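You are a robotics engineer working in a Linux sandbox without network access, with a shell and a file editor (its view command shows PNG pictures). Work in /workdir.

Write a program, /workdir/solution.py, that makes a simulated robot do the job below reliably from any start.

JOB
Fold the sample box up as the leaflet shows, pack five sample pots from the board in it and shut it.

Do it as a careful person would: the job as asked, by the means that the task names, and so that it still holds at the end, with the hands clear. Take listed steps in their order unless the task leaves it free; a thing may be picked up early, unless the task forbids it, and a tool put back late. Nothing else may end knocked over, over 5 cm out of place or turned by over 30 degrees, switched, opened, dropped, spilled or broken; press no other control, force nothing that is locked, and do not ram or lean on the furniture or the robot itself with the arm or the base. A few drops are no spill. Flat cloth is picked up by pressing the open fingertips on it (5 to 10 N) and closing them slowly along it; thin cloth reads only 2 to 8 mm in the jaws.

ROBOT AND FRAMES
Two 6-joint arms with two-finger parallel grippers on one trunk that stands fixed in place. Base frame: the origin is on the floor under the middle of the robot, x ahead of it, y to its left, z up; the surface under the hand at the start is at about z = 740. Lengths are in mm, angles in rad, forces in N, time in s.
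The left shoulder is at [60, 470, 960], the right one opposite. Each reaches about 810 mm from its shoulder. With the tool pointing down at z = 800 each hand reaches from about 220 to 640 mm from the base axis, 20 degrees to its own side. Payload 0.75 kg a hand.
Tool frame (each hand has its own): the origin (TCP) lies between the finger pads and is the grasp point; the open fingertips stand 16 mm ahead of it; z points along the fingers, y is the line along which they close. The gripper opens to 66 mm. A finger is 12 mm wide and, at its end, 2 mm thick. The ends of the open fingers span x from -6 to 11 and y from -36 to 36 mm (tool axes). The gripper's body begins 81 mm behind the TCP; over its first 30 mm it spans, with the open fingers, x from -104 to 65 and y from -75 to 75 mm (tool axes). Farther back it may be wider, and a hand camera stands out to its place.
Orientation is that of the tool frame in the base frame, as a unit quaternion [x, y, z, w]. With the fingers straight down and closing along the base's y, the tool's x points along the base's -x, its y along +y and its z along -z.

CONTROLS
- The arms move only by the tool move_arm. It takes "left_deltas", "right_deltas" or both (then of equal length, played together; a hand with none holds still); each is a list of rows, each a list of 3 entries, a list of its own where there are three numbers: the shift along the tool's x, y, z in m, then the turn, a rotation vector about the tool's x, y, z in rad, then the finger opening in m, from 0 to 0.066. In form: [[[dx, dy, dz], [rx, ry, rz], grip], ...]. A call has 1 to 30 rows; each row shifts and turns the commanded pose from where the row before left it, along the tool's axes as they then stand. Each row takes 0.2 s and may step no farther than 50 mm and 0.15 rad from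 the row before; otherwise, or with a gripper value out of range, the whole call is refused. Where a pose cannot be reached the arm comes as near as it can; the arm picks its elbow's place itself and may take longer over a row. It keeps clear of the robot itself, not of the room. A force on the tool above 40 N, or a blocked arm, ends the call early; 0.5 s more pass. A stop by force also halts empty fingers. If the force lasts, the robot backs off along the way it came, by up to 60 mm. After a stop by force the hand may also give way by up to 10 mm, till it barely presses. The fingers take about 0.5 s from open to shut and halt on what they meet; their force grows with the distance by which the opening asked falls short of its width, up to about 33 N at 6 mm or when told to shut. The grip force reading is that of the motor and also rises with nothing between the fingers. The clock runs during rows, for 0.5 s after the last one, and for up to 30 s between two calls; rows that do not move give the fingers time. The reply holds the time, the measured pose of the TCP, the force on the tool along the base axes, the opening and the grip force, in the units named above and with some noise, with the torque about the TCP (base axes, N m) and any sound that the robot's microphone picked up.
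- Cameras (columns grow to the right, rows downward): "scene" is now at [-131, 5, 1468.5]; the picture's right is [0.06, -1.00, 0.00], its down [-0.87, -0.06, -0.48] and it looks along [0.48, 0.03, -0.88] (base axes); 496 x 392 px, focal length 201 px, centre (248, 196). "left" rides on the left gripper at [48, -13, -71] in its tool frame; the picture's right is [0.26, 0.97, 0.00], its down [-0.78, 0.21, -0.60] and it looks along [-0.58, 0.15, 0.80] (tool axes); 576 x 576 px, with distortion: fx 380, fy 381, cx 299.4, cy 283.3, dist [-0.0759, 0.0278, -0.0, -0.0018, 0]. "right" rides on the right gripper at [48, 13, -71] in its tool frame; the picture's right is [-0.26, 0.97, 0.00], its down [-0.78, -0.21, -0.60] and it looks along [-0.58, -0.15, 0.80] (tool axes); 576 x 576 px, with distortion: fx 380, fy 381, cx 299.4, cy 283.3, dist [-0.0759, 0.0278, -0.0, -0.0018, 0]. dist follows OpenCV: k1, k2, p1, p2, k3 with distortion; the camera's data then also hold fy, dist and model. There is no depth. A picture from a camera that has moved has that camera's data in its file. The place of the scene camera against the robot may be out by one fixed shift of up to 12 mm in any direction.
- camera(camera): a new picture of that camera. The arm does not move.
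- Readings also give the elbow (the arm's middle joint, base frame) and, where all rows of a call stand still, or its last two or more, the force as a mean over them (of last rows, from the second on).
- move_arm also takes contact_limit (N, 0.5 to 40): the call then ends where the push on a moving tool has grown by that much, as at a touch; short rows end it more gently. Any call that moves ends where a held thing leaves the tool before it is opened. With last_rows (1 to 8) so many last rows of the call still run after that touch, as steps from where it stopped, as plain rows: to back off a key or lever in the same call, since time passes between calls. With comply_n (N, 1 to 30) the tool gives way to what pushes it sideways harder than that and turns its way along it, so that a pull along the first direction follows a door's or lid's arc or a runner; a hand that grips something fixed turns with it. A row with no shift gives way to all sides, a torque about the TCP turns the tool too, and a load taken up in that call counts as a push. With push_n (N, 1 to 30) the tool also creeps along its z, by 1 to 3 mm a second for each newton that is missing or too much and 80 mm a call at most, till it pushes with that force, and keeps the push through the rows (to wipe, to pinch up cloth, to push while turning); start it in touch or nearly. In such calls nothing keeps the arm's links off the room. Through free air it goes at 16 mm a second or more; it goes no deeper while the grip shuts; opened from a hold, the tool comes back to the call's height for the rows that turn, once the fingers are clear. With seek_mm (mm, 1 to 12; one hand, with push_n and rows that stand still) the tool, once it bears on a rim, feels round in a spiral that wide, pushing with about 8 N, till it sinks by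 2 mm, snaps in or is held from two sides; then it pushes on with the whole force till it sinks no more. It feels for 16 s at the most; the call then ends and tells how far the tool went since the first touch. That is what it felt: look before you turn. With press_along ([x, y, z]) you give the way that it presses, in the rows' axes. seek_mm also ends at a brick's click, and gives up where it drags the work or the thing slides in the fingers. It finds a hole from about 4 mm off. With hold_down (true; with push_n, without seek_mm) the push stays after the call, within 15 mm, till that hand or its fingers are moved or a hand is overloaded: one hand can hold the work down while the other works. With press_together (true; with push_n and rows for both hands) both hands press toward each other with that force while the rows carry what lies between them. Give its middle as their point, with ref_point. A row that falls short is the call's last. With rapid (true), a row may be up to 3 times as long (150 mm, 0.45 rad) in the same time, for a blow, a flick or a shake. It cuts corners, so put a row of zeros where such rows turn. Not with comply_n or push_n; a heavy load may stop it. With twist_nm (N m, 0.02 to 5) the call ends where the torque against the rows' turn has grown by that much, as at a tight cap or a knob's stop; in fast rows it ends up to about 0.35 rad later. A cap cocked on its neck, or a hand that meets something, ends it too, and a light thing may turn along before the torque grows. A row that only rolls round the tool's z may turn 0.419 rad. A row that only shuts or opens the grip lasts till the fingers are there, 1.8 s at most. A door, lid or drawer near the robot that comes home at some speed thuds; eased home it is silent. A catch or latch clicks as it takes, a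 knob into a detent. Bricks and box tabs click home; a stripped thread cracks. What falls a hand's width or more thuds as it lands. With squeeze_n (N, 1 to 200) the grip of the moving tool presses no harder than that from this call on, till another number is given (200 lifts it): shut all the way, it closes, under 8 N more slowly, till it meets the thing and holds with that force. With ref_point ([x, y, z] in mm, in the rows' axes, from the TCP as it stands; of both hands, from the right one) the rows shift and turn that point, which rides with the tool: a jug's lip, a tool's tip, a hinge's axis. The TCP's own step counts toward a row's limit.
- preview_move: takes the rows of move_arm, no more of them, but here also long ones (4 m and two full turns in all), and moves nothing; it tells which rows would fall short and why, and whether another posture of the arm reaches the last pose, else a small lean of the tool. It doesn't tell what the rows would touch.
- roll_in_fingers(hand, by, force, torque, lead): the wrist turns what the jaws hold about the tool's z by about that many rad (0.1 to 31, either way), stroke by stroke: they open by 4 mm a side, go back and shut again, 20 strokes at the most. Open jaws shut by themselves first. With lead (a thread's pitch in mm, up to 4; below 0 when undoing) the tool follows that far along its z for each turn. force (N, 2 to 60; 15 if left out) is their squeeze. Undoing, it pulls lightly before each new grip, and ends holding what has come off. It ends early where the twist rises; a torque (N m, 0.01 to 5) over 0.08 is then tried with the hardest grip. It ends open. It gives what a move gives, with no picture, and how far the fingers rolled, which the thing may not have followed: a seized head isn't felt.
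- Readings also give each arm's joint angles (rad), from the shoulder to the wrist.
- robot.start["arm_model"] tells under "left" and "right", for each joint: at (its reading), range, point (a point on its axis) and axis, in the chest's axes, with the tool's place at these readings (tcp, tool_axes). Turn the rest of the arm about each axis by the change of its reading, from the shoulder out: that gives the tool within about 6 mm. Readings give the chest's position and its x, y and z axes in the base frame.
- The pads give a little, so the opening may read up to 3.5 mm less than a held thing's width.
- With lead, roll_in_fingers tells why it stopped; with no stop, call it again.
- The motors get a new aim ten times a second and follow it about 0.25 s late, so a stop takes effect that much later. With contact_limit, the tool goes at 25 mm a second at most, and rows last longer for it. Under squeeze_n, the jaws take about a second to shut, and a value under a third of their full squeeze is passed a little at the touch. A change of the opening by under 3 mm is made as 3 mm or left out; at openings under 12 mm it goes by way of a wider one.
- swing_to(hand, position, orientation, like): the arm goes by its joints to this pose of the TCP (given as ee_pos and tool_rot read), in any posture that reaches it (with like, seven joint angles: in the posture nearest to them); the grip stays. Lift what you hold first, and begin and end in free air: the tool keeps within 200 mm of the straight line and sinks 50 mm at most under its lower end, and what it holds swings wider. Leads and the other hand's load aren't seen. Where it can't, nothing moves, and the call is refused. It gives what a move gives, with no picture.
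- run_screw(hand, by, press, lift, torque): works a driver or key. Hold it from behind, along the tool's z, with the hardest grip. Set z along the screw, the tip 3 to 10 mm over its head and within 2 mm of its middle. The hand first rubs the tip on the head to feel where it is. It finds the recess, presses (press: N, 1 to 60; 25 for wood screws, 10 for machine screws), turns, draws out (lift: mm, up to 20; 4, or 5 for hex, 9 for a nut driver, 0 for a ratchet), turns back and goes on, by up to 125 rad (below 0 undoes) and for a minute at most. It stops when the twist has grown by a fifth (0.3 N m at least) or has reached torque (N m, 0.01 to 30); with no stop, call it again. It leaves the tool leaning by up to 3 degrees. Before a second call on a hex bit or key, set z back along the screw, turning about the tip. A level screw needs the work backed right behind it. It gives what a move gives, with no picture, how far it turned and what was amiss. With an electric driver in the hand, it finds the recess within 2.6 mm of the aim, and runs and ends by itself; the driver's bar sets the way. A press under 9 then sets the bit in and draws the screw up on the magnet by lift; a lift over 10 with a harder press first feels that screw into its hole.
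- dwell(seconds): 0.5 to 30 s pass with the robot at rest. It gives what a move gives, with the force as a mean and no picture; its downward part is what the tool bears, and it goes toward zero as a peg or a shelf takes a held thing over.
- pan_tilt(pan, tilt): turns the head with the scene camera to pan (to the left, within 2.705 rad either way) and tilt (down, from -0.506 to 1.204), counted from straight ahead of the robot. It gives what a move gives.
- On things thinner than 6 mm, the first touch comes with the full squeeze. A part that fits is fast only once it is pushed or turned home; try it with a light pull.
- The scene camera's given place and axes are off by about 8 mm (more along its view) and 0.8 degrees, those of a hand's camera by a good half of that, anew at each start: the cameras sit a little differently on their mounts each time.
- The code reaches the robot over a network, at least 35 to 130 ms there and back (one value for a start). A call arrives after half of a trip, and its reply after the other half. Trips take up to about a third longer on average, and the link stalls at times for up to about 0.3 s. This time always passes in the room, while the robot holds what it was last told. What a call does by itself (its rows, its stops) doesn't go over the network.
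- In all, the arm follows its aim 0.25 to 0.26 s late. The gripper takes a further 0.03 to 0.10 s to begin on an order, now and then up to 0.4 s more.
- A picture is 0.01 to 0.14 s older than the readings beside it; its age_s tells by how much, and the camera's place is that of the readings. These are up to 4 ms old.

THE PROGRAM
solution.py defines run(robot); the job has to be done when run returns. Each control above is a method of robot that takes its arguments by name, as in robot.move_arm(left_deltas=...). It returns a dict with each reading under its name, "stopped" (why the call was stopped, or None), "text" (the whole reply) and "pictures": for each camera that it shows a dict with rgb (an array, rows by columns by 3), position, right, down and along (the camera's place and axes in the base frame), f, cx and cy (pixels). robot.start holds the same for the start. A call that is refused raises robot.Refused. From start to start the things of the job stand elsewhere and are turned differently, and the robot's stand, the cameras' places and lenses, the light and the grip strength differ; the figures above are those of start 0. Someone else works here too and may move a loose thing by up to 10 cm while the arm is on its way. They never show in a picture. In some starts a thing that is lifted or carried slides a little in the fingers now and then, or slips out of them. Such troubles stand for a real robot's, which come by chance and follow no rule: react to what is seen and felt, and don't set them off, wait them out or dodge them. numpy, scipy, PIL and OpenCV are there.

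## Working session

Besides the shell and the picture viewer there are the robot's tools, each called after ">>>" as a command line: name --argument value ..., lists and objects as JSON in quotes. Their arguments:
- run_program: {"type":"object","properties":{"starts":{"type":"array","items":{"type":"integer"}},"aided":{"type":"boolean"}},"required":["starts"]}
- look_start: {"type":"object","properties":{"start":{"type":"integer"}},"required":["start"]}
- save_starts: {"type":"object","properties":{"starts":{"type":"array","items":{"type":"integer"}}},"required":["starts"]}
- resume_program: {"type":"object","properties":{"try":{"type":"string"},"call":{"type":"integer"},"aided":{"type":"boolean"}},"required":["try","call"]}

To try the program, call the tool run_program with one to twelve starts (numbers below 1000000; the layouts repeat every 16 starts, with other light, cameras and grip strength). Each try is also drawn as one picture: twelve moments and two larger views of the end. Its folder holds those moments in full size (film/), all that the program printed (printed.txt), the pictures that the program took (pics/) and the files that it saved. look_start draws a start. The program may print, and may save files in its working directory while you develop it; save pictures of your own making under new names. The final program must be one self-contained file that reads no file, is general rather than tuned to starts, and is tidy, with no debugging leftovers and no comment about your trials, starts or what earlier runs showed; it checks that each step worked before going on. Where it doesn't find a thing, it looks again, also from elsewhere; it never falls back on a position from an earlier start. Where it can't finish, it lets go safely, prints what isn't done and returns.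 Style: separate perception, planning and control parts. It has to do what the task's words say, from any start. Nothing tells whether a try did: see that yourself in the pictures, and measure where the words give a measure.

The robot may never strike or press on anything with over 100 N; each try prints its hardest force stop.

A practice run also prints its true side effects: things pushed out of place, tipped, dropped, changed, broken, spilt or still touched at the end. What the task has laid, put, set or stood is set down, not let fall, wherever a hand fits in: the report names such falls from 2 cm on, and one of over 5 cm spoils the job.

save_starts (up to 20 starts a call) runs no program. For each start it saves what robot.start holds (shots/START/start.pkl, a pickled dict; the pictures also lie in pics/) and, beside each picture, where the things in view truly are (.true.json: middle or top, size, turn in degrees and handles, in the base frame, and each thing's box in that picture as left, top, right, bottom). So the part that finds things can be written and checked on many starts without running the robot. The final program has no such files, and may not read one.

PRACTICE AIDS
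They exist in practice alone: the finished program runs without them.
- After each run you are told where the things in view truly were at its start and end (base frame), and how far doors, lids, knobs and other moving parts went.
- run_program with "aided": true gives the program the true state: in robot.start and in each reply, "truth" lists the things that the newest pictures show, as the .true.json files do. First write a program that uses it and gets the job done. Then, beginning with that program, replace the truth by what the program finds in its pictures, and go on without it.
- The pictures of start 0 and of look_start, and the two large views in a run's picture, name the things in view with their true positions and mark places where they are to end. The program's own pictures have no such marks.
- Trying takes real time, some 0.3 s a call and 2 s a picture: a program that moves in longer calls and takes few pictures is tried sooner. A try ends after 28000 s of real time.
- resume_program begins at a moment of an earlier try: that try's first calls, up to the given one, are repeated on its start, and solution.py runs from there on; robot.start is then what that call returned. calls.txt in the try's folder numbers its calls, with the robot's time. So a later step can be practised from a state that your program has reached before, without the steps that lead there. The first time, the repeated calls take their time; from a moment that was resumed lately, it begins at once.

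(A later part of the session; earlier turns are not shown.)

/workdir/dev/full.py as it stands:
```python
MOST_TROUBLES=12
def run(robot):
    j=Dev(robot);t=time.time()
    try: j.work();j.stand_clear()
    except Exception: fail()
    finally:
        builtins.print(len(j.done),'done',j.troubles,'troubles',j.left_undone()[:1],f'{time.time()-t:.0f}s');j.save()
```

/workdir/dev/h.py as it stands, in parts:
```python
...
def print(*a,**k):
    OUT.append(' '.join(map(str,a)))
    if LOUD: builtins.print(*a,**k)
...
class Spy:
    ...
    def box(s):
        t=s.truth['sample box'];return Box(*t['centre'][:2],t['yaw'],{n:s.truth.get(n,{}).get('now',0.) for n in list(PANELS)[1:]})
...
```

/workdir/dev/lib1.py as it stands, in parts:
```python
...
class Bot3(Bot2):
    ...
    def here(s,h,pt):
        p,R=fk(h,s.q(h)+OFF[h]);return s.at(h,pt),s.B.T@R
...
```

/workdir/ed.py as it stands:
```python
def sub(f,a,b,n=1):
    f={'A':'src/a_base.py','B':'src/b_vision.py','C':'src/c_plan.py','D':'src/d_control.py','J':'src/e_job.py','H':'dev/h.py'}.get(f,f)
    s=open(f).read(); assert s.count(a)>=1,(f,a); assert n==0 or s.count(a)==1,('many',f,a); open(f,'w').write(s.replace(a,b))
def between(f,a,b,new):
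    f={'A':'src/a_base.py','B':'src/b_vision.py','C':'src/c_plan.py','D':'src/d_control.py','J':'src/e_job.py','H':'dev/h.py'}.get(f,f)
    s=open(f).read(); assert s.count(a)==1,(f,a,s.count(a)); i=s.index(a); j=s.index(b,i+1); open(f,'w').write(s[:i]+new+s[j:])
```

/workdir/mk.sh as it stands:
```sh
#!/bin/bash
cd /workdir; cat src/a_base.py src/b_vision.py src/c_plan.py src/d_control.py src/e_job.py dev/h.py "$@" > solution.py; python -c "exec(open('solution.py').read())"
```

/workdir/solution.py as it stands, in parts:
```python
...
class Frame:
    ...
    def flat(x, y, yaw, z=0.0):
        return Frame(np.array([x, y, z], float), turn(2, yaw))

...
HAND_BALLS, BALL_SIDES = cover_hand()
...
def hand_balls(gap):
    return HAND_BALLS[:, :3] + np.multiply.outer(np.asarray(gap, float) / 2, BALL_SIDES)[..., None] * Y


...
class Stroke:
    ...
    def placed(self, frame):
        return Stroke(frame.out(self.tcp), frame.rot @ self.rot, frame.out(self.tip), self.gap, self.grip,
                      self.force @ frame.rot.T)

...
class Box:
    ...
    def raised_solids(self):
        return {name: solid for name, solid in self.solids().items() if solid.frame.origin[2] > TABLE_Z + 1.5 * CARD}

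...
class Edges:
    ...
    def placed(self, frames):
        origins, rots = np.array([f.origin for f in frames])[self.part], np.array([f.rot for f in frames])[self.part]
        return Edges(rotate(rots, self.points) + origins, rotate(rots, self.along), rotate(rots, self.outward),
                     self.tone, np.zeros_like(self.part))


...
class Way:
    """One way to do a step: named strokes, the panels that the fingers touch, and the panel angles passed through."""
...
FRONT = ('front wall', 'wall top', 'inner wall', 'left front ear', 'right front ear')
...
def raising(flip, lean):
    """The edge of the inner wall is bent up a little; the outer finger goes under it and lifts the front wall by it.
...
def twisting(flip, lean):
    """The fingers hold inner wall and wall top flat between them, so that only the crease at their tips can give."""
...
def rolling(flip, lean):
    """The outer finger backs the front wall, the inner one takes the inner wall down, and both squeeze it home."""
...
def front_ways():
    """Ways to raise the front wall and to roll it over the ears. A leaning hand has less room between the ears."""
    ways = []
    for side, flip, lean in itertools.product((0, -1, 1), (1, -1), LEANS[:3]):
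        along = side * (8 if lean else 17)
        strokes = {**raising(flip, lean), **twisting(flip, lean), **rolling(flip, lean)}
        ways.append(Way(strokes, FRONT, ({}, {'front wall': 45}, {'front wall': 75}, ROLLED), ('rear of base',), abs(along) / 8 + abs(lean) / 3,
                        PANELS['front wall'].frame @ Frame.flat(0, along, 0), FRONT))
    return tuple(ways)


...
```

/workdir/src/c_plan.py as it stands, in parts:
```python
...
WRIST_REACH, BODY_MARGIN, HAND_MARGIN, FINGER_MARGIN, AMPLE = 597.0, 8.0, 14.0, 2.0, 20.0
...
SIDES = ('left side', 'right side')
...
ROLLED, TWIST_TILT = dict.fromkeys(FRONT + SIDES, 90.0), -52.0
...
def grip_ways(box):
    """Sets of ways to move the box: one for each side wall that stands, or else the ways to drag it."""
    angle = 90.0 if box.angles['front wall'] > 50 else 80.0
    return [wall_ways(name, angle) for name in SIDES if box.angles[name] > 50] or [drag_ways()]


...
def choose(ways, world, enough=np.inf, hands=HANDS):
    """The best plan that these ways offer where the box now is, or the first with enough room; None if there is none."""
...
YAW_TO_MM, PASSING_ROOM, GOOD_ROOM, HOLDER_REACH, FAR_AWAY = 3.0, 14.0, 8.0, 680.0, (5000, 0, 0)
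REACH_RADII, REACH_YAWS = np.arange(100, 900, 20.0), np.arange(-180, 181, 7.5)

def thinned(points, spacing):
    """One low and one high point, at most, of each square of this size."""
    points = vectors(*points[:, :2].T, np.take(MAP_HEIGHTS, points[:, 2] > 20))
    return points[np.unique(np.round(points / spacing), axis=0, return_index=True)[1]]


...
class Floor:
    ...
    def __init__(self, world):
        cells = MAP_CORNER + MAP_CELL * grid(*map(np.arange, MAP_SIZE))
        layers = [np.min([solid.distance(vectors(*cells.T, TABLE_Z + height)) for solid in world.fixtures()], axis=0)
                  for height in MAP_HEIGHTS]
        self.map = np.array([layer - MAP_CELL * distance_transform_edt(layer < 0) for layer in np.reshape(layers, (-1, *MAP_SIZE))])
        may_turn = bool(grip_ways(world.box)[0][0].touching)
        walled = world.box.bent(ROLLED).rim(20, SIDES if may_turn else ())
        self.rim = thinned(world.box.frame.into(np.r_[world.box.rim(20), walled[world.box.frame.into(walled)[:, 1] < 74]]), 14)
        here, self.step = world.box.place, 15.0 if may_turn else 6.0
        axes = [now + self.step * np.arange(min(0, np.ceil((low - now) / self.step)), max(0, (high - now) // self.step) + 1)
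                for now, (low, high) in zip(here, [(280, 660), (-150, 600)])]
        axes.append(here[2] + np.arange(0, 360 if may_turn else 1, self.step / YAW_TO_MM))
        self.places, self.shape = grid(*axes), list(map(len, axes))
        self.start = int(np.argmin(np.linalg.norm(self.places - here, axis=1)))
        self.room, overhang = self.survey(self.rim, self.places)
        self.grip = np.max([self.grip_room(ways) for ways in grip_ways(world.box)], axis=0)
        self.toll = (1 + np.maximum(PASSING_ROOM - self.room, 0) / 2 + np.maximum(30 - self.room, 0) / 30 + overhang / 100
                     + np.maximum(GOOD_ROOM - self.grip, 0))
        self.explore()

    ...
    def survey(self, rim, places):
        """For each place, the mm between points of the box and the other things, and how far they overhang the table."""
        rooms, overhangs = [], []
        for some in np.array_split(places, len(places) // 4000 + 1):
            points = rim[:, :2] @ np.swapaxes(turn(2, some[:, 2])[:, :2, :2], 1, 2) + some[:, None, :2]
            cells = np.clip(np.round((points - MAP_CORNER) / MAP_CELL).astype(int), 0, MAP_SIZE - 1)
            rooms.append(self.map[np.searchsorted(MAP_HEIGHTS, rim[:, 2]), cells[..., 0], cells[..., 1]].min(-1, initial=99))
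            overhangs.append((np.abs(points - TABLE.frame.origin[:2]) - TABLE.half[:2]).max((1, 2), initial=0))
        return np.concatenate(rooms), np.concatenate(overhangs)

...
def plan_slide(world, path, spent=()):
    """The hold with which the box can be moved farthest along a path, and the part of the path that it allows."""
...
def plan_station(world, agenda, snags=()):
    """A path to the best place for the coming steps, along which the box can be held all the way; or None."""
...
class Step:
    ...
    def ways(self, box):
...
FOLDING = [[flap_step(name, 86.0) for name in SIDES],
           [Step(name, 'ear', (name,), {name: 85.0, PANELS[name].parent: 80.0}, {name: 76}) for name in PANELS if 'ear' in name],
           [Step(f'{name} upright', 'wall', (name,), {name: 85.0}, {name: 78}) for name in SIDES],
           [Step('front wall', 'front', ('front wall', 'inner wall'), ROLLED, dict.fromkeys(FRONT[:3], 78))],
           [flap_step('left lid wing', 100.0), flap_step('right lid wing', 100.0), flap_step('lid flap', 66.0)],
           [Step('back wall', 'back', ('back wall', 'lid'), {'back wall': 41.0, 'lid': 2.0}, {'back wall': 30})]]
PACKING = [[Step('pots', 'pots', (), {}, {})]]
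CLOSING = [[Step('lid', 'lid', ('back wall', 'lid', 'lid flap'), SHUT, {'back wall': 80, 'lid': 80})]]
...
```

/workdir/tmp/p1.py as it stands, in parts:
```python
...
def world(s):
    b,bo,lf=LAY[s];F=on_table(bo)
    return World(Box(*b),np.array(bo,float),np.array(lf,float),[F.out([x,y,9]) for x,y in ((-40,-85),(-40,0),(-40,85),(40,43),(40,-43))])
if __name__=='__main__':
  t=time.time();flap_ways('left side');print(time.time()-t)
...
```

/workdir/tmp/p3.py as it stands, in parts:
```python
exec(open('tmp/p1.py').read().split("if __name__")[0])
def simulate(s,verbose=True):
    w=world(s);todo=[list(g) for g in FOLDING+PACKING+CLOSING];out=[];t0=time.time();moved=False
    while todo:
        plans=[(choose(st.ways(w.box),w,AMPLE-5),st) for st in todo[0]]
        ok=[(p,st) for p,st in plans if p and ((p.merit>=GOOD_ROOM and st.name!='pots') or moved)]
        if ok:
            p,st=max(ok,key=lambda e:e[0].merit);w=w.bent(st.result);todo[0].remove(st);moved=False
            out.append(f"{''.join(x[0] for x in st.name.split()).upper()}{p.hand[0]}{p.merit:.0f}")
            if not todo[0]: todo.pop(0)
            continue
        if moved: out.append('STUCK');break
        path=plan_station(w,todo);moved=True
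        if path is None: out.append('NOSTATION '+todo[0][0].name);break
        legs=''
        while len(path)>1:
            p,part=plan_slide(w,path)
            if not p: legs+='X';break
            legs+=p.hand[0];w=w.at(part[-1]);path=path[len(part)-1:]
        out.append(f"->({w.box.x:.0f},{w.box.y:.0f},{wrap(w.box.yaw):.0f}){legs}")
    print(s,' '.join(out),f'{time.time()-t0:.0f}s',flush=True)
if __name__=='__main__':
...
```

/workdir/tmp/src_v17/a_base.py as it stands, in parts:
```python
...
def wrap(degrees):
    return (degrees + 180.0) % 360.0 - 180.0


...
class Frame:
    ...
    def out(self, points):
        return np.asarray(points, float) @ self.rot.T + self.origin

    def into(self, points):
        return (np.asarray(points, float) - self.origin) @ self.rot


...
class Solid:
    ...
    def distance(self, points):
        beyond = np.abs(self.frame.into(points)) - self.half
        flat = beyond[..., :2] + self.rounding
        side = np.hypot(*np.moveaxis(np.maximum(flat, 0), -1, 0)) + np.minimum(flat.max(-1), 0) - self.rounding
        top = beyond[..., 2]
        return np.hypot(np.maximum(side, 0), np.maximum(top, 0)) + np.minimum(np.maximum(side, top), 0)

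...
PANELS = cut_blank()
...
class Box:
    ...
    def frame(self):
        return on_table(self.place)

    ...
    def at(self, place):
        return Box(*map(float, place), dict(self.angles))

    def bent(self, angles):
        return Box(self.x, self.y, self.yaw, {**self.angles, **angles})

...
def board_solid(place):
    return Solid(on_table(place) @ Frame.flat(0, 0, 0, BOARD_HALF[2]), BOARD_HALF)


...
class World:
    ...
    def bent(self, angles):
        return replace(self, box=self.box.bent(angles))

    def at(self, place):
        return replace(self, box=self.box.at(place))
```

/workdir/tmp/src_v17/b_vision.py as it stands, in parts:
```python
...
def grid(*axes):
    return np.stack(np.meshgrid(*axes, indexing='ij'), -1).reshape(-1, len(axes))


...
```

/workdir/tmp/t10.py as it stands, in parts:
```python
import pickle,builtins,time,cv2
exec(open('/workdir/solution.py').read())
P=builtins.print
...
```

View /workdir/tmp/a.png

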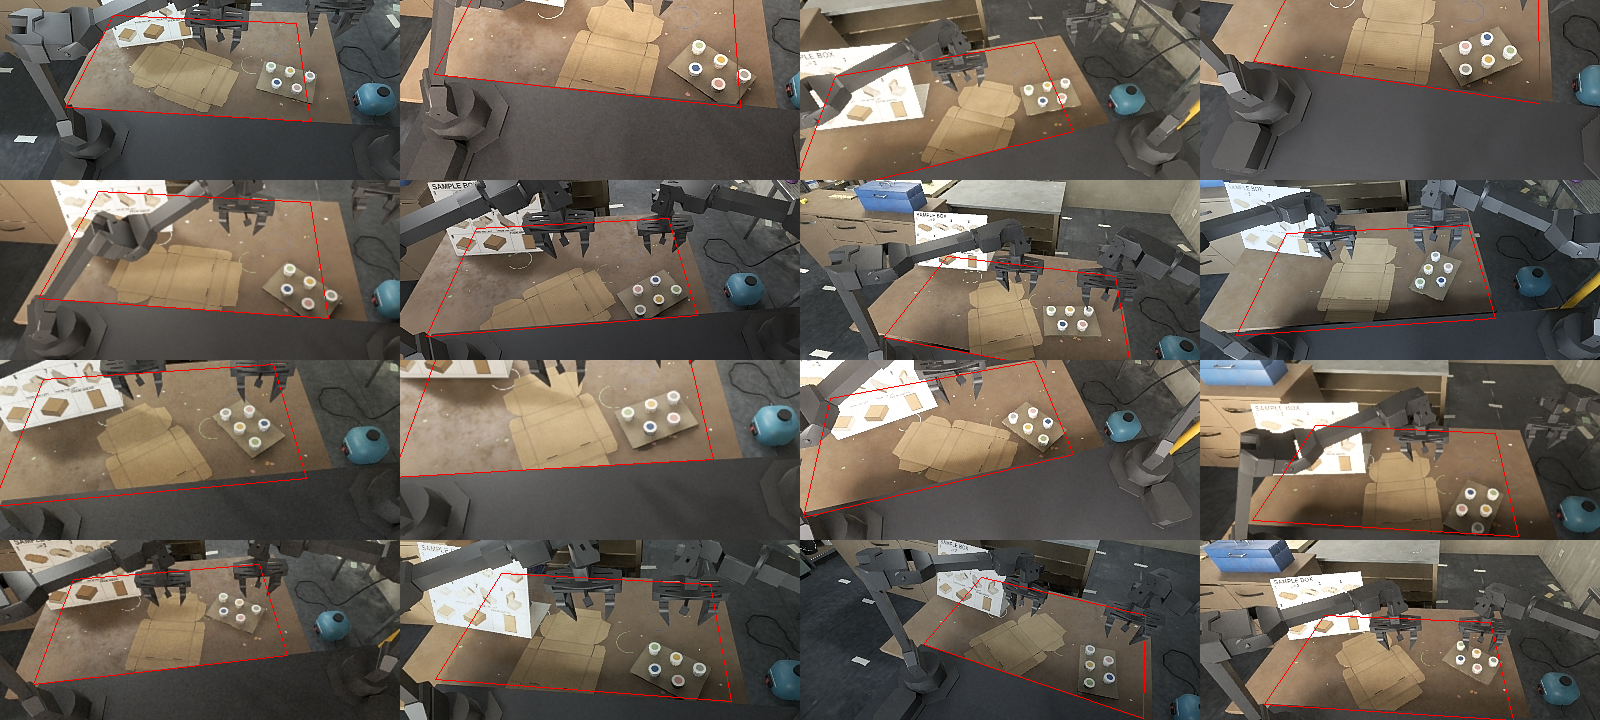

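```bash
cd /workdir && cp -r src tmp/src_v18 && cat > tmp/e.py <<'E'
from ed import *
between('C','        may_turn = bool(grip_ways','        self.grip = np.max(','''        here, may_turn = world.box.place, bool(grip_ways(world.box)[0][0].touching)
        self.step = 15.0 if may_turn else 6.0
        axes = [now + self.step * np.arange(min(0, np.ceil((low - now) / self.step)), max(0, (high - now) // self.step) + 1)
                for now, (low, high) in zip(here, FLOOR_RANGE)]
        axes.append(here[2] + np.arange(0, 360 if may_turn else 1, self.step / YAW_TO_MM))
        self.places, self.shape = grid(*axes), list(map(len, axes))
        self.start = int(np.argmin(np.linalg.norm(self.places - here, axis=1)))
        rim = world.box.frame.into(world.box.rim(20))
        walls = world.box.frame.into(world.box.bent(ROLLED).rim(20, SIDES if may_turn else ()))
        room, overhang = self.survey(thinned(np.r_[rim, walls[walls[:, 1] < PANELS['back wall'].crease[1]]], 14), self.places)
        self.room = np.minimum(room, -self.survey(BALANCE_POINT[None], self.places)[1] - FOOTING)
''')
sub('C',"np.maximum(30 - self.room, 0) / 30 + overhang / 100\n                     + np.maximum(GOOD_ROOM - self.grip, 0))","np.maximum(30 - self.room, 0) / 30\n                     + np.maximum(overhang, 0) / 100 + np.maximum(GOOD_ROOM - self.grip, 0))")
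sub('C',".max((1, 2), initial=0))",".max((1, 2), initial=-99))")
sub('C',"REACH_RADII, REACH_YAWS =","FLOOR_RANGE, BALANCE_POINT, FOOTING = ((280, 720), (-220, 600)), np.array([0, 70, 2]), 20.0\nREACH_RADII, REACH_YAWS =")
E
python -c "exec(open('tmp/e.py').read())"; grep -n "self.rim\|floor.rim" src/*.py; grep -n "back wall" src/a_base.py
cat > tmp/p4.py <<'E'
exec(open('tmp/p1.py').read().split("if __name__")[0])
import builtins
def simulate(s,seed):
    rng=np.random.default_rng(seed*100+s)
    w=world(s);tag=''
    jig=lambda w,a=5:w.at(w.box.place+rng.uniform(-a,a,3)*[1,1,0.4])
    w=jig(w)
    if seed%2:
        for _ in range(200):
            ang=rng.uniform(0,6.3);d=rng.uniform(40,100)*np.array([np.cos(ang),np.sin(ang),0])
            v=replace(w,board=w.board+d,pots=[p+d for p in w.pots])
            if board_solid(v.board).distance(v.box.rim(10)).min()>12 and v.board[0]>300 and all(p[0]>230 for p in v.pots): w=v;tag=f'board+{d[:2].round()}';break
    todo=[list(g) for g in FOLDING+PACKING+CLOSING];out=[];t0=time.time();moved=0
    while todo:
        plans=[(choose(st.ways(w.box),w,AMPLE-5),st) for st in todo[0]]
        ok=[(p,st) for p,st in plans if p and ((p.merit>=GOOD_ROOM and st.name!='pots') or moved)]
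        if ok:
            p,st=max(ok,key=lambda e:e[0].merit);w=w.bent(st.result);todo[0].remove(st);moved=0
            out.append(f"{''.join(x[0] for x in st.name.split()).upper()}{p.hand[0]}{p.merit:.0f}")
            if not todo[0]: todo.pop(0)
            if st.name!='pots': w=jig(w,4)
            continue
        if moved>3: out.append('STUCK');break
        path=plan_station(w,todo);moved+=1
        if path is None: out.append('NOSTATION '+todo[0][0].name);w=jig(w,0.5);continue
        legs=''
        while len(path)>1:
            p,part=plan_slide(w,path)
            if not p: legs+='X';break
            legs+=p.hand[0];w=jig(w.at(part[-1]),3);path=path[len(part)-1:]
        out.append(f"->({w.box.x:.0f},{w.box.y:.0f},{wrap(w.box.yaw):.0f}){legs}")
    builtins.print(s,seed,tag,' '.join(out),f'{time.time()-t0:.0f}s',flush=True)
for seed in eval(sys.argv[2]):
    for s in eval(sys.argv[1]): simulate(s,seed)
E
(OMP_NUM_THREADS=1 timeout 560 python tmp/p4.py "range(16)" "[0]" > tmp/p4a.txt 2>&1 &) ; OMP_NUM_THREADS=1 timeout 560 python tmp/p4.py "range(16)" "[1]" > tmp/p4b.txt 2>&1; sleep 5; cat tmp/p4a.txt tmp/p4b.txt | cut -c1-330
```

```text
364:        'back wall': Panel('base', (0, 74), -90, both([(101.3, 74), (101.3, 123.2)])),
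365:        'lid': Panel('back wall', (0, 123.2), -90, both([(96.8, 123.2), (96.8, 261.2)])),
0 0  ->(281,242,-20)l RSl17 ->(405,380,64)l LSl20 RBEl20 LFEl20 RFEl20 LBEl12 LSUl20 RSUl20 ->(378,185,129)l FWl9 ->(602,99,45)l LLWl20 LFl17 RLWl11 ->(331,100,-10)l BWl14 ->(330,97,-10) Pl20 Ll18 22s
1 0  LSl9 ->(411,168,-145)l RSl17 RFEl20 RBEl20 LFEl20 LBEl20 LSUl20 RSUl20 ->(343,195,139)l FWl12 ->(658,151,76)ll RLWl15 LLWl11 ->(356,136,13)l LFl17 BWl17 ->(358,133,-20)l Pl20 Ll19 22s
2 0  LSl20 ->(362,170,-108)l RSl9 RBEl20 LFEl20 ->(424,39,-74)l RFEr20 LBEl20 LSUl20 RSUr16 ->(316,198,177)lll FWl14 ->(303,378,-178)l LLWl19 LFl14 ->(358,200,-146)l RLWl10 ->(313,151,3)ll BWl15 ->(310,151,3) Pl20 Ll14 26s
3 0  LSl10 ->(382,263,-96)l RSl20 RBEl20 LBEl20 RFEl19 LFEl20 LSUl20 RSUl20 ->(422,162,-136)l FWl0 ->(620,251,90)l RLWl20 LLWl17 LFl17 ->(338,139,-16)l BWl10 ->(335,141,-17) Pl20 ->(335,141,-17) Ll8 18s
4 0  ->(292,189,-2)l RSl20 ->(415,189,69)l LSl17 RFEl20 RBEl20 LFEl20 LBEl20 LSUl20 RSUl20 ->(373,180,148)l FWl11 ->(507,153,43)l RLWl19 LFl17 ->(384,-15,-20)l LLWl16 BWl20 ->(382,109,-21)l Pl20 Ll19 17s
5 0  RSl20 ->(377,248,81)l LSl20 RFEl20 RBEl20 LFEl20 LBEl16 LSUl20 RSUl20 ->(448,89,-148)l FWl3 ->(509,237,53)ll RLWl20 LLWl12 LFl8 ->(355,118,12)l BWl7 ->(354,121,13) Pl20 Ll8 18s
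6 0  LSl8 ->(415,278,-110)l RSl20 RFEl20 RBEl20 LFEl20 LBEl20 LSUl20 RSUl20 ->(356,193,125)l FWl7 ->(527,372,56)l LLWl17 RLWl17 ->(330,145,3)l LFl17 BWl16 ->(316,146,4)l Pl20 Ll14 15s
7 0  LSl20 RSl18 RFEl20 RBEl20 LBEl20 LFEl20 LSUl20 RSUl20 ->(349,200,125)l FWl6 ->(677,259,83)l LLWl17 RLWl20 LFl17 ->(330,148,1)l BWl13 ->(330,151,0) Pl20 Ll13 11s
8 0  ->(288,246,-64)l RSl12 ->(437,214,-121)l LSl14 RFEl20 RBEl20 LFEl20 LBEl20 LSUl20 RSUl20 ->(322,203,149)l FWl8 ->(574,88,66)l LLWl20 RLWl20 LFl11 ->(398,100,-55)l BWl19 ->(322,101,-12)r Pl20 Ll18 17s
9 0  ->(307,267,-67)l RSl17 ->(415,225,-134)l LSl20 RFEl20 RBEl20 LFEl20 LBEl20 LSUl20 RSUl20 ->(358,193,122)l FWl6 ->(503,256,51)l RLWl20 LLWl11 LFl14 ->(327,149,1)l BWl14 ->(326,128,-14)l Pl20 Ll15 15s
10 0  ->(292,82,-29)l RSr8 ->(417,357,31)l LSl14 RBEl20 LFEl20 LBEl17 ->(361,192,138)l RFEl20 LSUl20 RSUl13 FWl12 ->(598,51,64)l RLWl20 LLWl16 LFl10 ->(404,94,-12)l BWl12 ->(408,97,-22)l Pl20 Ll18 17s
11 0  ->(380,126,-79)l LSl17 ->(393,167,-142)l RSl14 RBEl20 LBEl20 RFEl15 LFEl9 RSUl20 LSUl16 ->(415,154,-141)l FWl5 ->(505,-14,46)lr RLWl13 ->(625,153,75)l LLWl17 LFl17 ->(343,118,2)l BWl10 ->(337,122,-14)l Pl20 ->(337,122,-14) Ll7 19s
12 0  LSl20 ->(467,295,-133)l RSl20 RFEl20 RBEl20 LFEl20 LBEl20 LSUl20 RSUl20 ->(364,188,140)l FWl14 ->(509,278,45)l RLWl17 LFl17 LLWl12 ->(329,146,2)l BWl15 ->(330,144,-15)l Pl20 Ll19 14s
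13 0  ->(360,251,-94)l RSl20 LSl9 RBEl20 ->(466,155,-91)l LFEl20 RFEl19 LBEl17 LSUl20 RSUl13 ->(442,152,-135)l FWl-1 ->(565,61,38)ll LLWl20 LFl14 ->(311,157,-1)ll RLWl9 BWl9 ->(309,143,-5)l Pl20 ->(471,142,-160)rl Lr9 19s
14 0  LSl17 ->(406,171,-112)l RSl17 RFEl20 RBEl20 LFEl20 LBEl20 LSUl20 RSUl20 ->(481,122,-130)l ->(483,124,-136)l FWl-3 ->(633,168,76)ll LLWl17 LFl17 ->(347,141,-3)l RLWl15 BWl14 ->(341,132,-12)l Pl20 Ll10 15s
15 0  LSl12 ->(381,264,-88)l RSl20 RFEl20 RBEl20 LBEl20 LFEl11 LSUl20 RSUl20 ->(393,168,131)l FWl11 ->(524,285,49)l RLWl19 LLWl17 LFl17 ->(360,131,-19)l BWl11 ->(350,131,-19)l Pl20 Ll20 18s
0 1 board+[95. 26.] ->(293,263,-19)l RSl17 ->(398,186,48)l LSl20 RFEl20 RBEl20 LFEl20 LBEl15 LSUl20 RSUl20 ->(325,149,172)l FWl11 LFr13 ->(325,296,-136)l RLWl20 LLWl14 ->(345,130,-37)l BWl15 ->(347,126,-37) Pl20 Ll19 27s
1 1 board+[ 82. -42.] LSl9 ->(410,169,-138)l RSl20 RFEl20 RBEl20 LFEl20 LBEl20 LSUl20 RSUl20 ->(332,192,164)l FWl13 LLWr17 ->(318,113,-8)l LFl20 RLWl15 BWl15 ->(316,118,-9) Pl20 Ll18 11s
2 1 board+[-91. -40.] LSl20 ->(458,39,-144)ll RSl14 RFEl20 LFEl20 RBEr14 ->(364,121,-149)r LBEl18 LSUl20 RSUl13 ->(334,145,-163)l FWl3 LFr15 ->(600,72,135)l LLWr14 RLWr14 ->(439,26,-140)l BWr20 ->(426,23,-141)r Pl17 Lr14 24s
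3 1 board+[ 59. -70.] LSl17 RSl9 RBEl20 LBEl20 ->(380,190,127)l RFEl20 LFEl20 LSUl20 RSUl13 ->(339,196,146)l FWl12 ->(515,285,47)l RLWl17 LLWl17 LFl17 ->(319,152,0)l BWl13 ->(321,136,-10)l Pl20 Ll18 18s
4 1 board+[44. 44.] ->(283,179,-5)l RSl20 ->(404,183,64)l LSl20 RFEl20 RBEl20 LFEl20 LBEl14 LSUl20 RSUl20 ->(351,189,142)l FWl15 ->(512,169,43)l LFl17 RLWl15 LLWl14 ->(321,154,3)l BWl12 ->(325,134,-7)l Pl20 Ll16 16s
5 1 board+[ -5. -52.] RSl20 ->(390,359,76)l LSl20 RFEl20 LFEl20 LBEl18 RBEl15 LSUl20 RSUl20 ->(351,196,129)l FWl7 ->(502,243,48)l RLWl20 LFl14 ->(318,142,-61)l LLWl20 BWl18 ->(346,127,-40)l Pl20 Ll10 18s
6 1 board+[78. 27.] LSl14 ->(401,331,-71)l RSl20 RFEl20 RBEl20 LBEl20 LFEl10 LSUl20 RSUl20 ->(344,176,155)l FWl13 LLWr12 ->(319,146,-2)l LFl19 RLWl17 BWl12 ->(327,143,-32)l Pl20 Ll19 21s
7 1 board+[ -6. -69.] LSl20 RSl20 RFEl20 RBEl20 LBEl20 LFEl17 LSUl20 RSUl20 ->(352,200,135)l FWl11 ->(515,305,49)l RLWl17 LFl17 LLWl14 ->(345,134,-17)l BWl11 ->(345,133,-18) Pl20 Ll19 15s
8 1 board+[-32.  44.] ->(289,234,-64)l RSl8 ->(424,250,-124)l LSl13 RFEl20 RBEl20 LFEl20 LBEl20 LSUl20 RSUl20 ->(348,209,131)l FWl5 ->(513,188,40)l LFl17 LLWl14 ->(323,132,-8)l RLWl14 BWl15 ->(323,132,-10) Pl20 Ll9 16s
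9 1 board+[-73.  -2.] ->(305,262,-67)l RSl17 ->(399,173,-142)l LSl20 RBEl20 LFEl20 LBEl20 RFEl17 LSUl20 RSUl20 ->(423,99,-147)l FWl7 ->(513,278,47)ll RLWl17 LFl17 LLWl14 ->(341,135,-14)l BWl14 ->(336,163,-138)l Pl20 Lr9 22s
10 1 board+[ 32. -30.] ->(290,47,-28)l RSr15 ->(394,166,61)ll LSl20 RFEl20 RBEl20 LFEl20 LBEl12 LSUl20 RSUl20 ->(319,162,173)l FWl11 ->(559,11,55)ll RLWl20 LLWl17 ->(400,60,-13)l LFl20 BWl19 ->(402,64,-20)l Pl17 Ll19 16s
11 1 board+[ 54. -10.] ->(352,130,-79)l LSl8 ->(408,176,-140)lll RSl19 RFEl20 RBEl20 LBEl20 ->(332,261,-141)l LFEl20 LSUl20 RSUl10 ->(392,188,-141)l FWl-2 ->(314,414,-171)l LFl15 LLWl13 ->(313,278,-122)l RLWl17 ->(312,152,-1)ll BWl12 ->(313,140,-6)l Pl20 Ll15 22s
12 1 board+[-90.   1.] LSl20 ->(463,268,-139)l RSl20 RFEl20 RBEl20 LFEl20 LBEl20 LSUl20 RSUl20 ->(355,196,134)l FWl10 ->(507,286,51)l RLWl17 LLWl14 LFl14 ->(331,139,-13)l BWl13 ->(329,139,-13) Pl20 Ll19 17s
13 1 board+[70.  1.] ->(346,274,-97)l RSl11 LSl9 RBEl20 ->(513,232,-84)l RFEl20 LFEl20 LBEl18 RSUl13 ->(360,199,-82)l LSUl20 NOSTATION front wall NOSTATION front wall NOSTATION front wall NOSTATION front wall STUCK 12s
14 1 board+[-21. -74.] LSl17 ->(419,224,76)l RSl7 RFEl20 RBEl20 LFEl20 LBEl20 LSUl20 RSUl20 ->(321,201,161)l FWl9 ->(518,240,52)ll LLWl15 RLWl15 LFl13 ->(319,142,2)l BWl16 ->(323,146,-15)l Pl20 Ll19 16s
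15 1 board+[ 18. -36.] LSl12 ->(378,263,-87)l RSl20 RFEl20 RBEl20 LBEl20 LFEl9 LSUl20 RSUl20 ->(341,179,156)l FWl13 LLWr10 ->(322,131,-6)l LFl20 RLWl14 BWl15 ->(329,133,-11)l Pl20 Ll18 17s
```

```bash
cd /workdir && ./mk.sh dev/full.py && cat > tmp/t11.py <<'E'
import pickle,builtins,time
exec(open('/workdir/solution.py').read())
P=builtins.print
box=Box(0,0,0).bent({n:85. for n in PANELS if 'ear' in n or 'side' in n});sol=box.raised_solids()
def mk(along,flip,lean):
    strokes = {**raising(flip, lean), **twisting(flip, lean), **rolling(flip, lean)}
    return Way(strokes, FRONT, ({}, {'front wall': 45}, {'front wall': 75}, ROLLED), ('rear of base',), 0,PANELS['front wall'].frame @ Frame.flat(0, along, 0), FRONT)
def clear(w,name):
    s=w.strokes[name].placed(box.frame@w.frame)
    b=hand_balls(s.gap)@np.swapaxes(s.rot,-1,-2)+s.tcp[:,None]
    return min((sol[n].distance(b)-HAND_BALLS[:,3]).min() for n in sol)
P({n:(s.frame.origin.round(),np.round(s.half)) for n,s in sol.items() if 'front' in n})
for flip in (1,-1):
  for lean in (-30,-24,-18,-12,0,12,18,24,30):
    P(flip,lean,[ (along,[round(clear(mk(along,flip,lean),n)) for n in ('rock 0','twist','squeeze')]) for along in (-26,-17,-8,0,8,17,26)])
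E
python tmp/t11.py; cat dev/l3.py
```

```text
{'right front ear': (array([ 74., -73., 769.]), array([22., 30.,  2.])), 'left front ear': (array([-74., -73., 769.]), array([22., 30.,  2.]))}
1 -30 [(-26, [-13, -8, -2]), (-17, [-12, -9, 0]), (-8, [-12, -5, 2]), (0, [-12, -5, 1]), (8, [-5, 0, 4]), (17, [4, 8, 11]), (26, [10, 13, 9])]
1 -24 [(-26, [-13, -8, -1]), (-17, [-13, -7, 0]), (-8, [-13, -1, 3]), (0, [-7, 2, 5]), (8, [1, 7, 9]), (17, [10, 15, 17]), (26, [14, 16, 9])]
1 -18 [(-26, [-13, -6, 0]), (-17, [-13, -3, 2]), (-8, [-8, 4, 6]), (0, [0, 8, 10]), (8, [8, 14, 15]), (17, [16, 21, 17]), (26, [8, 12, 8])]
1 -12 [(-26, [-13, -4, 0]), (-17, [-11, 2, 5]), (-8, [-2, 10, 10]), (0, [6, 14, 15]), (8, [14, 21, 21]), (17, [12, 16, 16]), (26, [3, 8, 7])]
1 0 [(-26, [-11, 1, 3]), (-17, [-2, 8, 9]), (-8, [7, 16, 17]), (0, [15, 23, 24]), (8, [12, 18, 19]), (17, [3, 10, 11]), (26, [-6, 2, 4])]
1 12 [(-26, [-2, 7, 7]), (-17, [7, 14, 15]), (-8, [16, 22, 23]), (0, [11, 19, 19]), (8, [3, 13, 14]), (17, [-6, 4, 6]), (26, [-13, -3, 1])]
1 18 [(-26, [5, 11, 8]), (-17, [10, 19, 17]), (-8, [11, 19, 20]), (0, [5, 12, 14]), (8, [-3, 7, 9]), (17, [-12, -1, 3]), (26, [-13, -6, 0])]
1 24 [(-26, [6, 15, 9]), (-17, [7, 20, 16]), (-8, [6, 12, 14]), (0, [-2, 6, 8]), (8, [-10, 2, 4]), (17, [-13, -6, 0]), (26, [-13, -7, -1])]
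1 30 [(-26, [4, 11, 8]), (-17, [5, 11, 8]), (-8, [0, 5, 8]), (0, [-8, -1, 3]), (8, [-13, -2, 2]), (17, [-13, -10, 0]), (26, [-13, -9, -2])]
-1 -30 [(-26, [-13, -9, -2]), (-17, [-13, -10, 0]), (-8, [-13, -2, 2]), (0, [-8, -1, 3]), (8, [0, 5, 8]), (17, [5, 11, 8]), (26, [4, 11, 8])]
-1 -24 [(-26, [-13, -7, -1]), (-17, [-13, -6, 0]), (-8, [-10, 2, 4]), (0, [-2, 6, 8]), (8, [6, 12, 14]), (17, [7, 20, 16]), (26, [6, 15, 9])]
-1 -18 [(-26, [-13, -6, 0]), (-17, [-12, -1, 3]), (-8, [-3, 7, 9]), (0, [5, 12, 14]), (8, [11, 19, 20]), (17, [10, 19, 17]), (26, [5, 11, 8])]
-1 -12 [(-26, [-13, -3, 1]), (-17, [-6, 4, 6]), (-8, [3, 13, 14]), (0, [11, 19, 19]), (8, [16, 22, 23]), (17, [7, 14, 15]), (26, [-2, 7, 7])]
-1 0 [(-26, [-6, 2, 4]), (-17, [3, 10, 11]), (-8, [12, 18, 19]), (0, [15, 23, 24]), (8, [7, 16, 17]), (17, [-2, 8, 9]), (26, [-11, 1, 3])]
-1 12 [(-26, [3, 8, 7]), (-17, [12, 16, 16]), (-8, [14, 21, 21]), (0, [6, 14, 15]), (8, [-2, 10, 10]), (17, [-11, 2, 5]), (26, [-13, -4, 0])]
-1 18 [(-26, [8, 12, 8]), (-17, [16, 21, 17]), (-8, [8, 14, 15]), (0, [0, 8, 10]), (8, [-8, 4, 6]), (17, [-13, -3, 2]), (26, [-13, -6, 0])]
-1 24 [(-26, [14, 16, 9]), (-17, [10, 15, 17]), (-8, [1, 7, 9]), (0, [-7, 2, 5]), (8, [-13, -1, 3]), (17, [-13, -7, 0]), (26, [-13, -8, -1])]
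-1 30 [(-26, [10, 13, 9]), (-17, [4, 8, 11]), (-8, [-5, 0, 4]), (0, [-12, -5, 1]), (8, [-12, -5, 2]), (17, [-12, -9, 0]), (26, [-13, -8, -2])]
MOST_TROUBLES=4
class Lab(Dev):
    def st(s,tag,front,back,fs,bs):
        t=s.spy.truth['sample box'];F=s.F0
        print('  ',tag,'box',F.into(t['centre']).round(1),'tilt',t['tilt'],t['foot_top_z'],'front',F.into(s.rig.locate(front,fs)).round(1),(s.rig.force(front)@F.rot).round(),
              'back',F.into(s.rig.locate(back,bs)).round(1),'aim',F.into(bs.tip[-1]).round(),(s.rig.force(back)@F.rot).round(),'BW',s.spy.truth['back wall']['now'],'LID',s.spy.truth['lid']['now'])
    def fold_lid(s,plan,step):
        rig, back, front = s.rig, plan.hand, plan.partner.hand
        s.F0=s.spy.box().frame
        tucking = s.begin(plan.partner)
        s.reach(back, s.placed(plan)['descend'])
        s.confirm(back)
        sweeping = s.placed(plan)
        rig.move(front, tucking['descend'])
        rig.move(back, sweeping['descend'])
        sw=sweeping['sweep']
        for rows in np.array_split(np.arange(len(sw)),13):
            rig.move(back,sw[rows]);s.st('sw',front,back,tucking['descend'],sw[rows])
            if rows[0]>22: s.spy.camera(camera='scene');s.spy.camera(camera=front)
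        raise SystemError
def run(robot):
    j=Lab(robot);j.troubles=0
    try: j.fold(CLOSING);j.stand_clear()
    except Exception: fail()
    finally: j.save()
```

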